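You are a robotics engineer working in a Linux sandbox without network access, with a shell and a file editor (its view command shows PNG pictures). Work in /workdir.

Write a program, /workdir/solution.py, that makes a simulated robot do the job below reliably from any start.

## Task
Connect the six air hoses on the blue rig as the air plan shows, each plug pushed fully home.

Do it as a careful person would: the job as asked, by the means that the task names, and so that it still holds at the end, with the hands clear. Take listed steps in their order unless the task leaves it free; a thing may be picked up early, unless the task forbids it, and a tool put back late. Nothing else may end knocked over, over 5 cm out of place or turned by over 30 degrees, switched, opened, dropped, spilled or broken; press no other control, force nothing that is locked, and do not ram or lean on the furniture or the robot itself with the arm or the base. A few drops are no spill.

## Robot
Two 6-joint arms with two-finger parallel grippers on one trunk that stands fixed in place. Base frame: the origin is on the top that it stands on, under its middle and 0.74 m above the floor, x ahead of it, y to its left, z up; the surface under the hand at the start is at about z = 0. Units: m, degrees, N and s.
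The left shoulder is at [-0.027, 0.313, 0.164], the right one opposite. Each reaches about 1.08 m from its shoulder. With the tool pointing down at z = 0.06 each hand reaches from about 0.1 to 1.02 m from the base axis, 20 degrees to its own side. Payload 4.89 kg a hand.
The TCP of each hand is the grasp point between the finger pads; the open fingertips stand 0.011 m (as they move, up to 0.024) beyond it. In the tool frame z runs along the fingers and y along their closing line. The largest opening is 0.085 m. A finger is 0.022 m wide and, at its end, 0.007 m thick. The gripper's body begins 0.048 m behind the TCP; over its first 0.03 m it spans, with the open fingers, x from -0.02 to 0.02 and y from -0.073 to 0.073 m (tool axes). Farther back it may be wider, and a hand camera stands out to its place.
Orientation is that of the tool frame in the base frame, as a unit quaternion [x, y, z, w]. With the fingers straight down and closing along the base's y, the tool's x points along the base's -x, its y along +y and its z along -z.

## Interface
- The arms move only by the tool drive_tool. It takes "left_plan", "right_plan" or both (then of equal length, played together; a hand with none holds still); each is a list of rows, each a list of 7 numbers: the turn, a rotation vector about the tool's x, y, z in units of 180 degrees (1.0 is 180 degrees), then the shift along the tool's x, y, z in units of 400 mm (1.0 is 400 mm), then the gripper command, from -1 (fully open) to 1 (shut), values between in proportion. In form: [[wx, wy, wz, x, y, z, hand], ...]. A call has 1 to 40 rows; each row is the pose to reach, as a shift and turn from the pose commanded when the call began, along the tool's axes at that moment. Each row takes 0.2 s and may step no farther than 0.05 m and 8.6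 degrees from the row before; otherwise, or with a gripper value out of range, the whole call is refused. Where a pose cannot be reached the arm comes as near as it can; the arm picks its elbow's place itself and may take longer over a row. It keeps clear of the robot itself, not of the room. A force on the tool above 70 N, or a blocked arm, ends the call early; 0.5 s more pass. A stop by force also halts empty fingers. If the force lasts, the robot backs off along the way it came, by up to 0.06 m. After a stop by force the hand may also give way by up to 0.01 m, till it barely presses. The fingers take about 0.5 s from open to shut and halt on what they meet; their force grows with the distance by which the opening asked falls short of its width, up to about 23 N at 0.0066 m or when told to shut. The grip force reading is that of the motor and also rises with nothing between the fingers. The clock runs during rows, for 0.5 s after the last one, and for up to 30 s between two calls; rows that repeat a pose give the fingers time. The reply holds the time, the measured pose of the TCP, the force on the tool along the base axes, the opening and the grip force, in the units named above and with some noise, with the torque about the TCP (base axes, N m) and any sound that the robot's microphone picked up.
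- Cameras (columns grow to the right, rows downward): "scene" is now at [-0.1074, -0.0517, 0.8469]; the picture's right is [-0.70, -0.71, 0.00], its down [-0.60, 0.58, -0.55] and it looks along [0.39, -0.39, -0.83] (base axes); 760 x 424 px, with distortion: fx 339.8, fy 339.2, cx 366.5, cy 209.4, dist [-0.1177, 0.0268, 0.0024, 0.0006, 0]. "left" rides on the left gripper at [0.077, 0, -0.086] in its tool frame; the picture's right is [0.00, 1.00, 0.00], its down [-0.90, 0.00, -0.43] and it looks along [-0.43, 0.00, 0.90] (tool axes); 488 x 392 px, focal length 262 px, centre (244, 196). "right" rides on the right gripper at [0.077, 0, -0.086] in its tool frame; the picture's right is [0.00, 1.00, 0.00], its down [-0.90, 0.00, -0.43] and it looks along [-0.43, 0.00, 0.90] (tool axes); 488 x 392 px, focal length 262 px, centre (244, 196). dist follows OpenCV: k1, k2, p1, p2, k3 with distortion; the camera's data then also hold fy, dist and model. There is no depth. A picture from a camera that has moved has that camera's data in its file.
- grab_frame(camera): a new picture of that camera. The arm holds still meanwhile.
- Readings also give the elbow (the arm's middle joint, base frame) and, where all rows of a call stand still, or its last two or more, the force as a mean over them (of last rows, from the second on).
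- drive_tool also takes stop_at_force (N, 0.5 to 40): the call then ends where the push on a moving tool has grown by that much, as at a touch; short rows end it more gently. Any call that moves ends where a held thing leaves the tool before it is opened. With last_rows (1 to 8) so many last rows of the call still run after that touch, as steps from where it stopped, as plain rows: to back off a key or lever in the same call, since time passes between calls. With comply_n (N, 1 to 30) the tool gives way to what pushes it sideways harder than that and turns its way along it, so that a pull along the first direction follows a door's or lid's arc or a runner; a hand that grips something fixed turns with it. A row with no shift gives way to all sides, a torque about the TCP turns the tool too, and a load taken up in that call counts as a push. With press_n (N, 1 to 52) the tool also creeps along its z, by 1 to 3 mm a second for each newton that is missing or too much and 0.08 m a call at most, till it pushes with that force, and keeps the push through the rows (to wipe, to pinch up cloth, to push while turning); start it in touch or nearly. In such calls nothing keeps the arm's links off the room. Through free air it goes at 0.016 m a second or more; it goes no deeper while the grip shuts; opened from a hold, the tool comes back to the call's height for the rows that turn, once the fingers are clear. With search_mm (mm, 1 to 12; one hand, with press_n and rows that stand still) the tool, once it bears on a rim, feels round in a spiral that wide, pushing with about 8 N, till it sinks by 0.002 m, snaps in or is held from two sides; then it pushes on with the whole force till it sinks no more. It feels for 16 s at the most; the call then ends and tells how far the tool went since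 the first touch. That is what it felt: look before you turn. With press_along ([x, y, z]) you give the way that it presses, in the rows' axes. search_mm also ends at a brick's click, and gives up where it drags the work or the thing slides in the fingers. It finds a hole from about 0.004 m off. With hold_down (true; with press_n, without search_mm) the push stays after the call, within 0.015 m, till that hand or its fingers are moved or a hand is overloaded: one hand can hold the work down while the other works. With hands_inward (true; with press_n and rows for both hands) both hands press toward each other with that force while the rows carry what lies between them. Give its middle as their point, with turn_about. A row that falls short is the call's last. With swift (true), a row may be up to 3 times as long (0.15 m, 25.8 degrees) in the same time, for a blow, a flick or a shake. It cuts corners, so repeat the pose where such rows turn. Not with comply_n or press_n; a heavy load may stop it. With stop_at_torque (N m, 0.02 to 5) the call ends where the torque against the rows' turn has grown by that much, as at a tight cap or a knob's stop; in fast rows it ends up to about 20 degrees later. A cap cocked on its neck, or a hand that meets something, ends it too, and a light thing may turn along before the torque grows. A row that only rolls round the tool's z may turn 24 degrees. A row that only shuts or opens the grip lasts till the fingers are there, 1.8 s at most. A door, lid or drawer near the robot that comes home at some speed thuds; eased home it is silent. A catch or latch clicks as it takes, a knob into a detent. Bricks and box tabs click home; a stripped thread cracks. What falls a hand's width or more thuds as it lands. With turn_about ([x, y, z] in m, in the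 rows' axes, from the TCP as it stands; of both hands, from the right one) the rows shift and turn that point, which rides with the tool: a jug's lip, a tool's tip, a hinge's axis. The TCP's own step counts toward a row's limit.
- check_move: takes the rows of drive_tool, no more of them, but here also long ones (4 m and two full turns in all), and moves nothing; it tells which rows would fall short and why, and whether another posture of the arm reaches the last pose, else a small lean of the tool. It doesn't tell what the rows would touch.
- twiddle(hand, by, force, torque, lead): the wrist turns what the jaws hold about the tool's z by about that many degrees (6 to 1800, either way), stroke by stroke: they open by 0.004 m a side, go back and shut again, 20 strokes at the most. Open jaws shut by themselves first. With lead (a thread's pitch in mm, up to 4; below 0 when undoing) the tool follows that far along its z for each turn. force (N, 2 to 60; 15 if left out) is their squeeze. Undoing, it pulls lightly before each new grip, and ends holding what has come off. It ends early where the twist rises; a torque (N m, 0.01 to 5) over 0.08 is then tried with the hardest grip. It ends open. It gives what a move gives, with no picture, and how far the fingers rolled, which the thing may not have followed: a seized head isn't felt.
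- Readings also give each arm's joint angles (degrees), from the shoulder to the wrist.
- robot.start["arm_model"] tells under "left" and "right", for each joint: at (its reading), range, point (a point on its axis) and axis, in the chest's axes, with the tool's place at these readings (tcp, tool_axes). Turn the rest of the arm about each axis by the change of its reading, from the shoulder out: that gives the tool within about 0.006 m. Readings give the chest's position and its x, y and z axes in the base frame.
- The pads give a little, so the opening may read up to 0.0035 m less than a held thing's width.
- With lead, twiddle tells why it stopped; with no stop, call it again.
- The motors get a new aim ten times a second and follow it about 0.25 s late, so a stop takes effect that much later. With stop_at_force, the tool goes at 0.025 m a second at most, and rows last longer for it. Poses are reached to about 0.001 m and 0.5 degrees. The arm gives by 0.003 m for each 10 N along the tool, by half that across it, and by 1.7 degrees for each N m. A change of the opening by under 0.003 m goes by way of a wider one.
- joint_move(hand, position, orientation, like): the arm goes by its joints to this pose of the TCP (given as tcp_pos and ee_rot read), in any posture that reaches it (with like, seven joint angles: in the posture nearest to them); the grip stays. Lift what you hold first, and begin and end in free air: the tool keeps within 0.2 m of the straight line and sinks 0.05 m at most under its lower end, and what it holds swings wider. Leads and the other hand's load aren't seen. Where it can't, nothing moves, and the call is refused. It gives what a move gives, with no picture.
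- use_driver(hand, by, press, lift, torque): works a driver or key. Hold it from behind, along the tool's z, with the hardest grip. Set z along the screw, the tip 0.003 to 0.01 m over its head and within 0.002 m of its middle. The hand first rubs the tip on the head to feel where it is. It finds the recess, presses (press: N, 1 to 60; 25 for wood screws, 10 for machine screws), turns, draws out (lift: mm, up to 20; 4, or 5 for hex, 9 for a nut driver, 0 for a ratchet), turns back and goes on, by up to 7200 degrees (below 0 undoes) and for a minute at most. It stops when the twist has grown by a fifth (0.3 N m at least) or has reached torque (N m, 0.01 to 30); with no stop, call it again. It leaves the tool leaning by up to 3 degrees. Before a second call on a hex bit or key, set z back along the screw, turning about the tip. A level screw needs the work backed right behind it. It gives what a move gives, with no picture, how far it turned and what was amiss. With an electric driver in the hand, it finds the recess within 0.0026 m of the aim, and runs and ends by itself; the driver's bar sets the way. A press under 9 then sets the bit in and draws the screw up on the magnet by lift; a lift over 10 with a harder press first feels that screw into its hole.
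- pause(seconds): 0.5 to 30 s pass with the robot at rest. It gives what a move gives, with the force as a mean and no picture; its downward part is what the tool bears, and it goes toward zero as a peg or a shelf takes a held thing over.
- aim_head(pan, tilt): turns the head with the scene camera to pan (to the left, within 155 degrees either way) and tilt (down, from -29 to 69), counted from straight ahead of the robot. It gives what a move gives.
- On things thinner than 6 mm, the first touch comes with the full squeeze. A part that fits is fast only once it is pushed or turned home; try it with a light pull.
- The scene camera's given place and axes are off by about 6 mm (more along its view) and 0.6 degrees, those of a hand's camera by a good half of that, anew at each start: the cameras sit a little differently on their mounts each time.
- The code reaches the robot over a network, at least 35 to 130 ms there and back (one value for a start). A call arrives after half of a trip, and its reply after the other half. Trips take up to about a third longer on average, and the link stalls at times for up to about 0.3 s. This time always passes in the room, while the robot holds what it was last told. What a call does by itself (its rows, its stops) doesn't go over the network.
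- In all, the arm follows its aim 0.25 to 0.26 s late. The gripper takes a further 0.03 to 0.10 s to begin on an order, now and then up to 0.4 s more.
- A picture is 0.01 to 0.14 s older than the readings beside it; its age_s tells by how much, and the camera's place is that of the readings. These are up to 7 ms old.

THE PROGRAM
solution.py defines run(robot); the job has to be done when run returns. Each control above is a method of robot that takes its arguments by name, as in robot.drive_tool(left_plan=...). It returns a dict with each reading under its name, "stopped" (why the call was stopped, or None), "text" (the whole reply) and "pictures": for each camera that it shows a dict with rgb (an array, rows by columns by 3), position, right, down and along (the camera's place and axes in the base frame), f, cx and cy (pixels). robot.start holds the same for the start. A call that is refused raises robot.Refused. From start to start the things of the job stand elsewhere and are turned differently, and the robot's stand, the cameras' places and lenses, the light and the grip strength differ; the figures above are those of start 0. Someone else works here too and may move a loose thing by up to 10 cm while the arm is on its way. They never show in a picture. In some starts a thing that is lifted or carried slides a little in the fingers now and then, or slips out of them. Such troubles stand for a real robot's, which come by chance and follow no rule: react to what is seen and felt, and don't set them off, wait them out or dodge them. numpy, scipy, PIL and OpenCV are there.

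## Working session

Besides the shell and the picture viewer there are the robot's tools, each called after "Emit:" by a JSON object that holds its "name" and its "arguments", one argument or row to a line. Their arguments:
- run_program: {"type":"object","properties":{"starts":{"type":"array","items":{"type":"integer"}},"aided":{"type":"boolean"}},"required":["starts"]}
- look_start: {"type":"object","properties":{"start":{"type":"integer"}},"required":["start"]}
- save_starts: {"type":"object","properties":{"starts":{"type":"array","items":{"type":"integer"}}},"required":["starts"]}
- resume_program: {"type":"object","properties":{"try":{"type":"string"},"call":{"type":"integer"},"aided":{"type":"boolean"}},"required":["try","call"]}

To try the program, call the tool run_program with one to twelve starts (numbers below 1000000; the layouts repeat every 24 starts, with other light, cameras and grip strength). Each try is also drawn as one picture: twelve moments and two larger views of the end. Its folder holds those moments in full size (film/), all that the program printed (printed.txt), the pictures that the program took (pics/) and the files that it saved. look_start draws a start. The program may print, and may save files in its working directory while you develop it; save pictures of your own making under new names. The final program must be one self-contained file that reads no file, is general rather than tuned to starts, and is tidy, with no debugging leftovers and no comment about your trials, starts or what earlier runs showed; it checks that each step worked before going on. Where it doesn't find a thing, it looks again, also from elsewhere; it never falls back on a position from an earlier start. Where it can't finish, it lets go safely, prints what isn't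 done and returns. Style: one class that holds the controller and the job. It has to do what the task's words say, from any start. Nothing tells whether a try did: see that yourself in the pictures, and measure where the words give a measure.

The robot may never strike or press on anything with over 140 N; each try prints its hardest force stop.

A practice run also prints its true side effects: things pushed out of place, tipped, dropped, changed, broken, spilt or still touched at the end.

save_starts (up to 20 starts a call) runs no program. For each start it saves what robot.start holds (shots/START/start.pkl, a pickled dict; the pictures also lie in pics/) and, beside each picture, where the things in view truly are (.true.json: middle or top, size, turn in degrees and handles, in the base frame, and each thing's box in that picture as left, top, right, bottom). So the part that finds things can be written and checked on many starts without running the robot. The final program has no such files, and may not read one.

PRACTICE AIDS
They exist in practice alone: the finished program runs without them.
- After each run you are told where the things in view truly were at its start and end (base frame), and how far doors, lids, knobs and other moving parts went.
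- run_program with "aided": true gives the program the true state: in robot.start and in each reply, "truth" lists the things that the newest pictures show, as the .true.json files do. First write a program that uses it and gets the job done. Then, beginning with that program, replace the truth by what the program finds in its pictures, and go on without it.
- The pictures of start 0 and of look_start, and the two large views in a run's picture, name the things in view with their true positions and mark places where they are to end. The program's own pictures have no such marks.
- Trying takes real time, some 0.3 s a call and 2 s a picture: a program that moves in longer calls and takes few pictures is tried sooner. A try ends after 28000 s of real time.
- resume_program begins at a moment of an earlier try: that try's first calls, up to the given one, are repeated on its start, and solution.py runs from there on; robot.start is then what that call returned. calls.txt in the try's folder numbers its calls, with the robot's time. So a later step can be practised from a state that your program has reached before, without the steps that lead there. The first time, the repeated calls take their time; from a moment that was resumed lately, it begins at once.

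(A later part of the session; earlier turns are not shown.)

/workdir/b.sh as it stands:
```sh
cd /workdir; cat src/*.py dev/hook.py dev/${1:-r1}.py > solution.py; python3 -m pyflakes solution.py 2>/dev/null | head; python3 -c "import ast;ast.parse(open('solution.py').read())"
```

```bash
cd /workdir; cat dev/hook.py; cat dev/r1.py; cat lf.sh lg.sh sm.sh; sh b.sh; nproc
```

```text
# ---- development only
import builtins as _b, time as _time, pickle as _pickle
_LOG = open('log.txt', 'w')
def log(*a): _b.print(*a, file=_LOG, flush=True)
np.set_printoptions(precision=4, suppress=True, linewidth=200)
class Spy:
    last = None
    def __init__(s, robot):
        s.r, s.start, s.Refused, s.n, s.truth, s.t0 = robot, robot.start, robot.Refused, 0, robot.start.get('truth'), _time.time()
    def __getattr__(s, name):
        f = getattr(s.r, name)
        def call(**k):
            t = _time.time(); r = f(**k); s.n += 1
            if name == 'grab_frame':
                s.truth = r.get('truth'); h = k['camera']
                if h + '_tcp_pos' in r and s.last and np.linalg.norm(np.subtract(r[h + '_tcp_pos'], s.last[h + '_tcp_pos'])) > 0.0007: log('   LAG', np.subtract(r[h + '_tcp_pos'], s.last[h + '_tcp_pos']))
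            elif name == 'drive_tool':
                h = 'left' if 'left_plan' in k else 'right'; s.last = r
                odd = [x[:60] for x in (r['stopped'], r.get('heard'), *[q for q in r if 'out of reach' in q]) if x]
                F = r.get(h + '_mean force', r[h + '_contact_force'])
                if (odd or np.linalg.norm(F) > 3 or VERBOSE) and k.get('stop_at_force') not in (3, 22):
                    log('   #%d %s rows %d t %.0f F %s gap %s %s %s' % (s.n, h, len(k[h + '_plan']), r['time'], F, r[h + '_finger_gap'], {a: b for a, b in k.items() if a[-5:] != '_plan' and a != 'press_along'} or '', odd or ''))
            return r
        return call
VERBOSE = False
_drive = HoseJob.drive
def drive(s, poses, **o):
    ok = _drive(s, poses, **o); hand = next(iter(poses)); points, rots = poses[hand]
    if s.state['stopped'] and ('blocked' in s.state['stopped'] or 'passed' in s.state['stopped']):
        q = inverse(hand, *s.pose(hand)); log('BLOCK', s.state['stopped'][:200], '| q', np.degrees(q).round(1), 'tcp', s.pose(hand)[0], 'aim', points[-1], 'margins', s.margins(hand, q)[:11].round(3), 'other', np.degrees(s.joints(HANDS[hand == 'left'])).round(0))
    short = [k for k in s.state if 'out of reach' in k]
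    if short:
        log('SHORT', [l for l in s.state['text'].split('\n') if 'reach' in l])
        for h in poses: q = inverse(h, *s.pose(h)); log('  ', h, np.degrees(q).round(), s.margins(h, q)[:11].round(3))
    return ok
HoseJob.drive = drive

def _wrap(name, fmt):
    f = getattr(HoseJob, name)
    def g(s, *a, **k):
        t = _time.process_time()
        try: r = f(s, *a, **k)
        except Failed as e:
            log(' !', name, 'failed:', e); raise
        log(' ', name, '#%d' % s.robot.n, fmt(s, r, *a), '(%.0f s)' % (_time.process_time() - t)); return r
    setattr(HoseJob, name, g)
def show(o):
    return '%s %s lean%.0f f%+.0f c%.2f%s from%.0f' % (o.hand[0], o.part, np.degrees(np.arcsin(o.axes[2, 2])), np.sign(o.axes[2, 0]), o.cost, '' if o.ready else ' UNREADY', np.degrees(np.arctan2(-(o.frame @ o.axes)[1, 2], -(o.frame @ o.axes)[0, 2])) % 360)
def where(s):
    t = []
    for h, hold in s.held.items():
        p, ax = s.held_pose(hold, s.joints(h)); t.append('%s %s %s' % (h[0], p.round(3), ax[:, 2].round(2)))
    return ' '.join(t)
def tru(s, c):
    return [(np.array(t.get('middle', t.get('top'))), t.get('turn')) for t in (s.robot.truth or []) if t['name'] == c + ' hose plug']
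def plugs_text(ps): return ' | '.join('%s %s %.2f' % (p.shoulder, p.along.round(2), p.score) for p in ps)
_wrap('find_plugs', lambda s, r, c, *a: '%s: %s' % (c, plugs_text(r)))
_wrap('choose_pick', lambda s, r, h, c, v: '%s %s' % (c, r and show(r) + ' fitter ' + r.fitter))
_wrap('carry', lambda s, r, e: 'c%.2f (%d of %d) %s %s twist %.0f' % (r[0], [x is r for x in e].index(True), len(e), r[2:] or '', where(s), np.degrees(s.twist)))
_wrap('take', lambda s, r, o, v: '%s gap %s' % (show(o), s.state[o.hand + '_finger_gap']))
_wrap('push_home', lambda s, r, o, p: '%s %s' % (p, r))
_offer = HoseJob.sight_offer
def sight_offer(s, hold):
    e = s.loose[hold.plug.colour]; r = _offer(s, hold); p = s.loose[hold.plug.colour]
    log('  offer', 'inward z %.2f' % (s.held_pose(hold, s.joints(hold.hand))[1] @ hold.inward)[2], 'error', (p.shoulder - e.shoulder).round(3), 'angle %.0f' % np.degrees(np.arccos(min(p.along @ e.along, 1))), len(r)); return r
HoseJob.sight_offer = sight_offer
_wrap('calibrate', lambda s, r, h: '%s %d %s' % (h, len(r), s.rig_fit.get(h)))
_look = HoseJob.look
VIEWS = []
def look(s, c):
    v = _look(s, c); v.truth = s.robot.truth; v.n = s.robot.n; VIEWS.append(slim(v)); return v
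HoseJob.look = look
def dump(j):
    vs = VIEWS
    _pickle.dump(dict(views=vs, rig=j.rig, fit=j.rig_fit, mount=j.mount, white=j.white), open('data.pkl', 'wb'))
def dangle(s, hand, colour, port, tag):
    s.look(hand); home = s.port(port, hand)
    log('   ', tag, 'tcp', s.pose(hand)[0] - home, [(np.array(t['centre']) - home).round(3).tolist() + [t['yaw'], t['tilt']] for t in s.robot.truth or [] if t['name'] == colour + ' hose plug'],
        [(np.array(t['corners']) - home).round(3).tolist() for t in s.robot.truth or [] if t['name'] == colour + ' air hose'])

def true_plugs(s, colour, ref=0):
    return [(np.array(t['centre']) - ref).round(3).tolist() + [t['yaw'], t['tilt']] for t in s.robot.truth or [] if t['name'] == colour + ' hose plug']
_wrap('sight_plug', lambda s, r, h, c, *a: '%s truth %s' % (r and [v.n for v in r], true_plugs(s, c)))
_wrap('sight_lying', lambda s, r, c: 'under %s truth %s' % (s.lying[c].under, true_plugs(s, c)))
_inspect = HoseJob.inspect
def inspect(s):
    log('== inspect #%d' % s.robot.n); save_state(s); n = len(VIEWS); seated = dict(s.seated); _inspect(s)
    log('CHECK', [k for k in seated if k not in s.seated], 'views', [v.n for v in VIEWS[n:]], [hose_error(s, c) for c in PLAN if s.connected(c)])
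HoseJob.inspect = inspect
_find_hole = HoseJob.find_hole
def find_hole(s, hand, over, axes):
    T = []; d = s.drive
    def spy(*a, **k):
        r = d(*a, **k); T.append(((s.aim[hand][0] - over) @ axes * 1000).round(1).tolist()); return r
    s.drive = spy
    try: ok = _find_hole(s, hand, over, axes)
    finally: del s.drive
    hold = s.held[hand]; port = min(PLAN[hold.plug.colour], key=lambda n: np.linalg.norm(s.port(n)[:2] - (over - axes @ hold.at)[:2]))
    tw = unit((s.port(twin_port(port)) - s.port(port)) * LEVEL); i = axes @ hold.inward
    log('PECK', port, show(hold), ok, T, 'alpha %.0f/%.1f' % (np.degrees(np.arctan2(cross(tw, i)[2], tw @ i)), np.linalg.norm(i)))
    if not ok: nosnap(s, hand)
    return ok
HoseJob.find_hole = find_hole
def nosnap(s, hand):
    hold = s.held[hand]; p, rot = s.pose(hand); ax = rot @ hold.axes.T; sh = p - ax @ hold.at
    port = min(PLAN[hold.plug.colour], key=lambda n: np.linalg.norm(s.port(n) - sh)); home = s.port(port, hand)
    log('NOSNAP', port, show(hold), 'model shoulder', sh - home, 'F', s.state[hand + '_contact_force'], 'T', s.state[hand + '_wrist_torque'], s.state['stopped'])
    st = s.state; v = s.look(hand); s.state = st; log('    pic', v.n, 'true', true_plugs(s, hold.plug.colour, home))
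_press = HoseJob.press
def press(s, hand, height):
    F = s.state[hand + '_contact_force']; p = s.aim[hand][0]; ok = _press(s, hand, height)
    log('PRESS h %.1f F0 %s -> went %.1f F %s' % (height * 1000, F, (p[2] - s.aim[hand][0][2]) * 1000, s.state[hand + '_contact_force']), ok, bool(s.state['stopped']))
    if not ok: nosnap(s, hand)
    return ok
HoseJob.press = press
_wrap('give_way', lambda s, r, h: '%s side %s tool %s' % (h, r.round(2), (r @ s.aim[h][1]).round(2)))
_wrap('search_held', lambda s, r, h: r)
_wrap('give_up', lambda s, r, h: h)
_wrap('set_down', lambda s, r: '')
def hose_error(s, c):
    for v in VIEWS[::-1][:4]:
        for t in v.truth or []:
            if t['name'] == c + ' air hose' and 'corners' in t:
                P = np.array(t['corners']); fine = make_interp_spline(np.arange(31), s.hoses[c], 1)(np.linspace(0, 30, 200))
                nom = hose_curve(s.port(PLAN[c][0]), -UP, s.port(PLAN[c][1]), -UP)
                return '%s %.3f/%.3f' % (c, distances(P, fine).min(-1).max(), distances(P, nom).min(-1).max())
def print(*a): log('PRINT', *a); _b.print(*a)
_work = HoseJob.work_on
def work_on(s, c):
    log('==', c, '#%d t %.0f' % (s.robot.n, s.state['time'])); save_state(s)
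    try: _work(s, c)
    except Failed as e:
        log(' !! ', e); s.dev_fails = getattr(s, 'dev_fails', 0) + 1
        if s.dev_fails >= MAX_FAILS: raise KeyboardInterrupt
        raise
HoseJob.work_on = work_on
MAX_FAILS = 9
def slim(v): return SimpleNamespace(**{**vars(v), 'maps': {}, 'range': None, 'to_robot': (v.to_robot[::4, ::4] * 127).astype(np.uint8), 'clear': (v.clear * 255).astype(np.uint8)})
def save_state(s):
    d = {k: v for k, v in vars(s).items() if k not in ('robot', 'state', 'overview', 'plans')}
    d['overview'] = [v.n for v in s.overview]
    d['state'] = {k: v for k, v in s.state.items() if k != 'pictures'}
    _pickle.dump(d, open('state%04d.pkl' % s.robot.n, 'wb'))


def restore(j, run, start, n):
    f = '/workdir/runs/%03d_start%d/' % (run, start)
    d = _pickle.load(open(f + 'state%04d.pkl' % n, 'rb')); d.pop('state'); d.pop('dev_fails', 0); vars(j).update(d); j.robot.n = n
    want = j.overview; V = {}
    for v in _pickle.load(open(f + 'data.pkl', 'rb'))['views']:
        if v.n <= n: VIEWS.append(SimpleNamespace(**vars(v)))
        if v.n in want:
            j.place(v, j.mount[v.camera]); v.clear = v.clear.astype(np.float32) / 255; h, w = v.clear.shape
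            px = np.stack(np.meshgrid(np.arange(1.5, w, 4), np.arange(1.5, h, 4)), -1)
            v.range = cv2.resize(j.sight_range(v.pos, rays(v, px)).astype(np.float32), (w, h)); V[v.n] = v
    j.overview = [V[i] for i in j.overview]
def find_resume(robot):
    import glob
    t = robot.start['time']; best = None
    for f in glob.glob('/workdir/runs/*/state*.pkl'):
        if int(f.split('/')[3][:3]) in RESUME_RUNS:
            st = _pickle.load(open(f, 'rb'))['state']
            e = abs(st['time'] - t) + 100 * np.abs(np.r_[st['left_tcp_pos'], st['right_tcp_pos']] - np.r_[robot.start['left_tcp_pos'], robot.start['right_tcp_pos']]).sum()
            if best is None or e < best[0]: best = (e, f)
    a = best[1].split('/'); log('resume', best)
    return int(a[3][:3]), int(a[3].split('start')[1]), int(a[4][5:9])
def run(robot):
    import traceback
    robot = Spy(robot); j = HoseJob(robot)
    try:
        j.run()
    except (Exception, KeyboardInterrupt): log(traceback.format_exc())
    finally: dump(j)
    log('done %.0f s' % (_time.time() - robot.t0), j.seated)
# usage: lf.sh RUN START [lines before]: the failures with what led to them
W=${W:-230} sh /workdir/lg.sh $1 $2 | grep -v "^PRINT\|^ ! \|give_way\|^<run_path\|^Keyboard\|choose_pick" | sed "s/stopped in row//; s/ hand): the force on the tool chang.*/)/; s/{'stop_at_force': \(.*\)}/sf\1/" | grep -B${3:-7} "^ !!\|NOSNAP\|BLOCK\|SHORT\|^CHECK \[.[A-Z0-9]"
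# usage: lg.sh RUN START [from-pattern]
grep -v "press_n\|stop_at_force': 8} $\|^  File\|^    [a-z~^]\|^Traceback\|^During\|^$\|^     " /workdir/runs/$(printf %03d $1)_start$2/log.txt | cut -c1-${W:-210}
for d in /workdir/runs/$(printf %03d $1)_start*; do echo "-- $(basename $d)"; grep "^ !!\|^done\|Error\|SHORT\|MOVE\|force'\] *$\|^CHECK" $d/log.txt | cut -c1-200; done
2
```

Emit:
{"name": "run_program", "arguments": {
  "starts": [2,4,1,9],
  "aided": true
}}

```text
start 2: the program ran to its end; ended at 2644 s after 609 calls; force stops 0; side effects: ar black hose b is still touched; ar black hose a is still touched; picture: runs/039_start2/film.png
truly, at the start (base frame, m): blue air hose middle [0.263, -0.802, 0.004]; blue hose plug middle [0.171, -0.744, 0.007], turned -110.0 degrees; blue hose plug middle [0.155, -0.787, 0.007], turned -110.0 degrees; black air hose middle [0.293, -0.334, 0.009]; black hose plug middle [0.184, -0.338, 0.007], turned -76.0 degrees; black hose plug middle [0.195, -0.382, 0.007], turned -76.0 degrees; green air hose middle [0.364, -0.155, 0.004]; green hose plug middle [0.255, -0.14, 0.007], turned -86.0 degrees; green hose plug middle [0.259, -0.186, 0.007], turned -86.0 degrees; yellow air hose middle [0.325, -0.943, 0.004]; yellow hose plug middle [0.228, -0.893, 0.007], turned -105.0 degrees; yellow hose plug middle [0.216, -0.937, 0.007], turned -105.0 degrees; orange air hose middle [0.433, -0.761, 0.004]; orange hose plug middle [0.334, -0.753, 0.007], turned -84.0 degrees; orange hose plug middle [0.337, -0.796, 0.008], turned -85.0 degrees; red air hose middle [0.412, -0.328, 0.004]
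truly, at the end (base frame, m): blue air hose middle [0.336, -0.478, 0.156]; blue hose plug middle [0.265, -0.515, 0.045], turned 10.0 degrees; blue hose plug middle [0.423, -0.45, 0.071], turned 32.0 degrees; black air hose middle [0.486, -0.471, 0.252]; black hose plug middle [0.485, -0.388, 0.154], turned 114.0 degrees; black hose plug middle [0.423, -0.495, 0.168], turned -64.0 degrees; green air hose middle [0.379, -0.487, 0.112]; green hose plug middle [0.342, -0.49, 0.055], turned 46.0 degrees; green hose plug middle [0.423, -0.538, 0.071], turned -22.0 degrees; yellow air hose middle [0.337, -0.618, 0.156]; yellow hose plug middle [0.266, -0.651, 0.045], turned 27.0 degrees; yellow hose plug middle [0.423, -0.582, 0.071], turned 30.0 degrees; orange air hose middle [0.385, -0.658, 0.134]; orange hose plug middle [0.423, -0.626, 0.071], turned 98.0 degrees; orange hose plug middle [0.342, -0.624, 0.055], turned 21.0 degrees; red air hose middle [0.35, -0.615, 0.153]
the hose was held up on the way; trying again
the red hose slipped from the left hand; trying again
the red hose was missed; trying again
the hose was held up on the way; trying again
the red hose was missed; trying again
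the green hose slipped from the left hand; trying again
the green plug did not go in; trying again
the green hose is no longer there; trying again

start 4: the program ran to its end; ended at 2184 s after 557 calls; force stops 0; side effects: none; picture: runs/039_start4/film.png
truly, at the start (base frame, m): blue air hose middle [0.155, -0.213, 0.004]; blue hose plug middle [0.059, -0.161, 0.007], turned -81.0 degrees; blue hose plug middle [0.066, -0.206, 0.007], turned -80.0 degrees; black air hose middle [0.203, 0.214, 0.004]; black hose plug middle [0.092, 0.208, 0.007], turned -70.0 degrees; black hose plug middle [0.107, 0.165, 0.007], turned -70.0 degrees; green air hose middle [0.326, 0.411, 0.004]; green hose plug middle [0.22, 0.382, 0.007], turned -62.0 degrees; green hose plug middle [0.242, 0.341, 0.007], turned -62.0 degrees; yellow air hose middle [0.384, -0.416, 0.004]; yellow hose plug middle [0.293, -0.356, 0.007], turned -111.0 degrees; yellow hose plug middle [0.276, -0.399, 0.007], turned -111.0 degrees; orange air hose middle [0.328, -0.22, 0.004]; orange hose plug middle [0.224, -0.187, 0.007], turned -96.0 degrees; orange hose plug middle [0.22, -0.231, 0.008], turned -97.0 degrees; red air hose middle [0.302, 0.288, 0.004]
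truly, at the end (base frame, m): blue air hose middle [0.382, -0.439, 0.006]; blue hose plug middle [0.413, -0.343, 0.007], turned -156.0 degrees; blue hose plug middle [0.445, -0.385, 0.007], turned 155.0 degrees; black air hose middle [0.203, 0.213, 0.004]; black hose plug middle [0.097, 0.191, 0.007], turned -62.0 degrees; black hose plug middle [0.108, 0.164, 0.007], turned -69.0 degrees; green air hose middle [0.278, 0.039, 0.168]; green hose plug middle [0.323, 0.012, 0.071], turned 164.0 degrees; green hose plug middle [0.242, 0.06, 0.055], turned 162.0 degrees; yellow air hose middle [0.257, -0.06, 0.1]; yellow hose plug middle [0.323, -0.032, 0.071], turned -121.0 degrees; yellow hose plug middle [0.165, -0.101, 0.045], turned 168.0 degrees; orange air hose middle [0.275, -0.077, 0.169]; orange hose plug middle [0.323, -0.076, 0.071], turned -179.0 degrees; orange hose plug middle [0.242, -0.074, 0.055], turned 157.0 degrees; red air hose middle [0.234, -0.083, 0.153]
the red hose was missed; trying again
the red hose slipped from the left hand; trying again
the red hose was not found; trying again
the red hose was not found; trying again
the blue hose slipped from the right hand; trying again
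the blue hose slipped from the right hand; trying again
no way to take the blue hose; trying again
no way to take the blue hose; trying again

start 1: the program ran to its end; ended at 2875 s after 687 calls; force stops 0; side effects: ar black hose a is still touched; ar black hose b is still touched; picture: runs/039_start1/film.png
truly, at the start (base frame, m): blue air hose middle [0.283, -0.569, 0.004]; blue hose plug middle [0.181, -0.532, 0.007], turned -97.0 degrees; blue hose plug middle [0.172, -0.584, 0.007], turned -94.0 degrees; black air hose middle [0.198, -0.252, 0.004]; black hose plug middle [0.137, -0.261, 0.007], turned -111.0 degrees; black hose plug middle [0.121, -0.305, 0.007], turned -110.0 degrees; green air hose middle [0.443, 0.028, 0.004]; green hose plug middle [0.333, 0.03, 0.007], turned -79.0 degrees; green hose plug middle [0.342, -0.015, 0.007], turned -79.0 degrees; yellow air hose middle [0.233, -0.727, 0.004]; yellow hose plug middle [0.131, -0.687, 0.007], turned -99.0 degrees; yellow hose plug middle [0.123, -0.733, 0.007], turned -99.0 degrees; orange air hose middle [0.363, -0.632, 0.007]; orange hose plug middle [0.258, -0.614, 0.007], turned 74.0 degrees; orange hose plug middle [0.26, -0.648, 0.009], turned 107.0 degrees; red air hose middle [0.283, -0.074, 0.004]
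truly, at the end (base frame, m): blue air hose middle [0.334, -0.284, 0.154]; blue hose plug middle [0.423, -0.25, 0.071], turned -118.0 degrees; blue hose plug middle [0.265, -0.315, 0.045], turned -160.0 degrees; black air hose middle [0.42, -0.296, 0.231]; black hose plug middle [0.42, -0.293, 0.17], turned 170.0 degrees; black hose plug middle [0.514, -0.31, 0.265], turned -167.0 degrees; green air hose middle [0.374, -0.319, 0.168]; green hose plug middle [0.423, -0.338, 0.071], turned 161.0 degrees; green hose plug middle [0.342, -0.29, 0.055], turned 172.0 degrees; yellow air hose middle [0.337, -0.424, 0.153]; yellow hose plug middle [0.265, -0.451, 0.045], turned 41.0 degrees; yellow hose plug middle [0.423, -0.382, 0.071], turned 19.0 degrees; orange air hose middle [0.366, -0.44, 0.166]; orange hose plug middle [0.423, -0.426, 0.071], turned 173.0 degrees; orange hose plug middle [0.342, -0.424, 0.055], turned 167.0 degrees; red air hose middle [0.344, -0.391, 0.13]
the orange hose was missed; trying again
the offered orange plug was not seen; trying again
the orange hose is no longer there; trying again
the offered orange plug was not seen; trying again
the yellow plug did not go in; trying again
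the red plug did not go in; trying again
the hose was held up on the way; trying again
the black hose slipped from the right hand; trying again

start 9: the program ran to its end; ended at 1376 s after 415 calls; force stops 0; side effects: pressed on ar valves with the arm or base; pressed on ar knock with the arm or base; picture: runs/039_start9/film.png
truly, at the start (base frame, m): blue air hose middle [0.138, -0.263, 0.007]; blue hose plug middle [0.029, -0.259, 0.007], turned -80.0 degrees; black air hose middle [0.346, 0.174, 0.004]; black hose plug middle [0.238, 0.161, 0.008], turned -72.0 degrees; black hose plug middle [0.252, 0.119, 0.007], turned -72.0 degrees; green air hose middle [0.153, 0.156, 0.004]; green hose plug middle [0.067, 0.225, 0.007], turned -116.0 degrees; green hose plug middle [0.047, 0.184, 0.007], turned -117.0 degrees; yellow air hose middle [0.295, -0.422, 0.004]; yellow hose plug middle [0.191, -0.459, 0.007], turned -59.0 degrees; yellow hose plug middle [0.215, -0.498, 0.007], turned -59.0 degrees; orange air hose middle [0.287, -0.275, 0.004]; orange hose plug middle [0.177, -0.265, 0.007], turned -83.0 degrees; orange hose plug middle [0.183, -0.311, 0.007], turned -83.0 degrees; red air hose middle [0.276, 0.245, 0.004]; red hose plug middle [0.168, 0.27, 0.007], turned -91.0 degrees
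truly, at the end (base frame, m): blue air hose middle [0.179, -0.273, 0.005]; blue hose plug middle [0.07, -0.264, 0.007], turned -85.0 degrees; blue hose plug middle [0.074, -0.302, 0.007], turned -86.0 degrees; black air hose middle [0.346, 0.174, 0.004]; black hose plug middle [0.238, 0.161, 0.008], turned -72.0 degrees; black hose plug middle [0.252, 0.119, 0.007], turned -72.0 degrees; green air hose middle [0.153, 0.156, 0.004]; green hose plug middle [0.067, 0.225, 0.007], turned -116.0 degrees; green hose plug middle [0.047, 0.184, 0.007], turned -117.0 degrees; yellow air hose middle [0.392, 0.249, 0.007]; orange air hose middle [0.277, -0.122, 0.17]; orange hose plug middle [0.242, -0.124, 0.055], turned 15.0 degrees; orange hose plug middle [0.323, -0.126, 0.071], turned 17.0 degrees; red air hose middle [0.276, 0.245, 0.004]; red hose plug middle [0.168, 0.27, 0.007], turned -91.0 degrees; red hose plug middle [0.17, 0.223, 0.007], turned -91.0 degrees
no free way for the left arm; trying again
no free way for the left arm; it stays where it is
the hose was held up on the way; trying again
no free way for the left arm; it stays where it is
the hose was held up on the way; trying again
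no free way for the left arm; it stays where it is
the yellow hose slipped from the right hand; trying again
no place to look from; trying again
no place to look from; trying again
no place to look from; trying again
no place to look from; trying again
```

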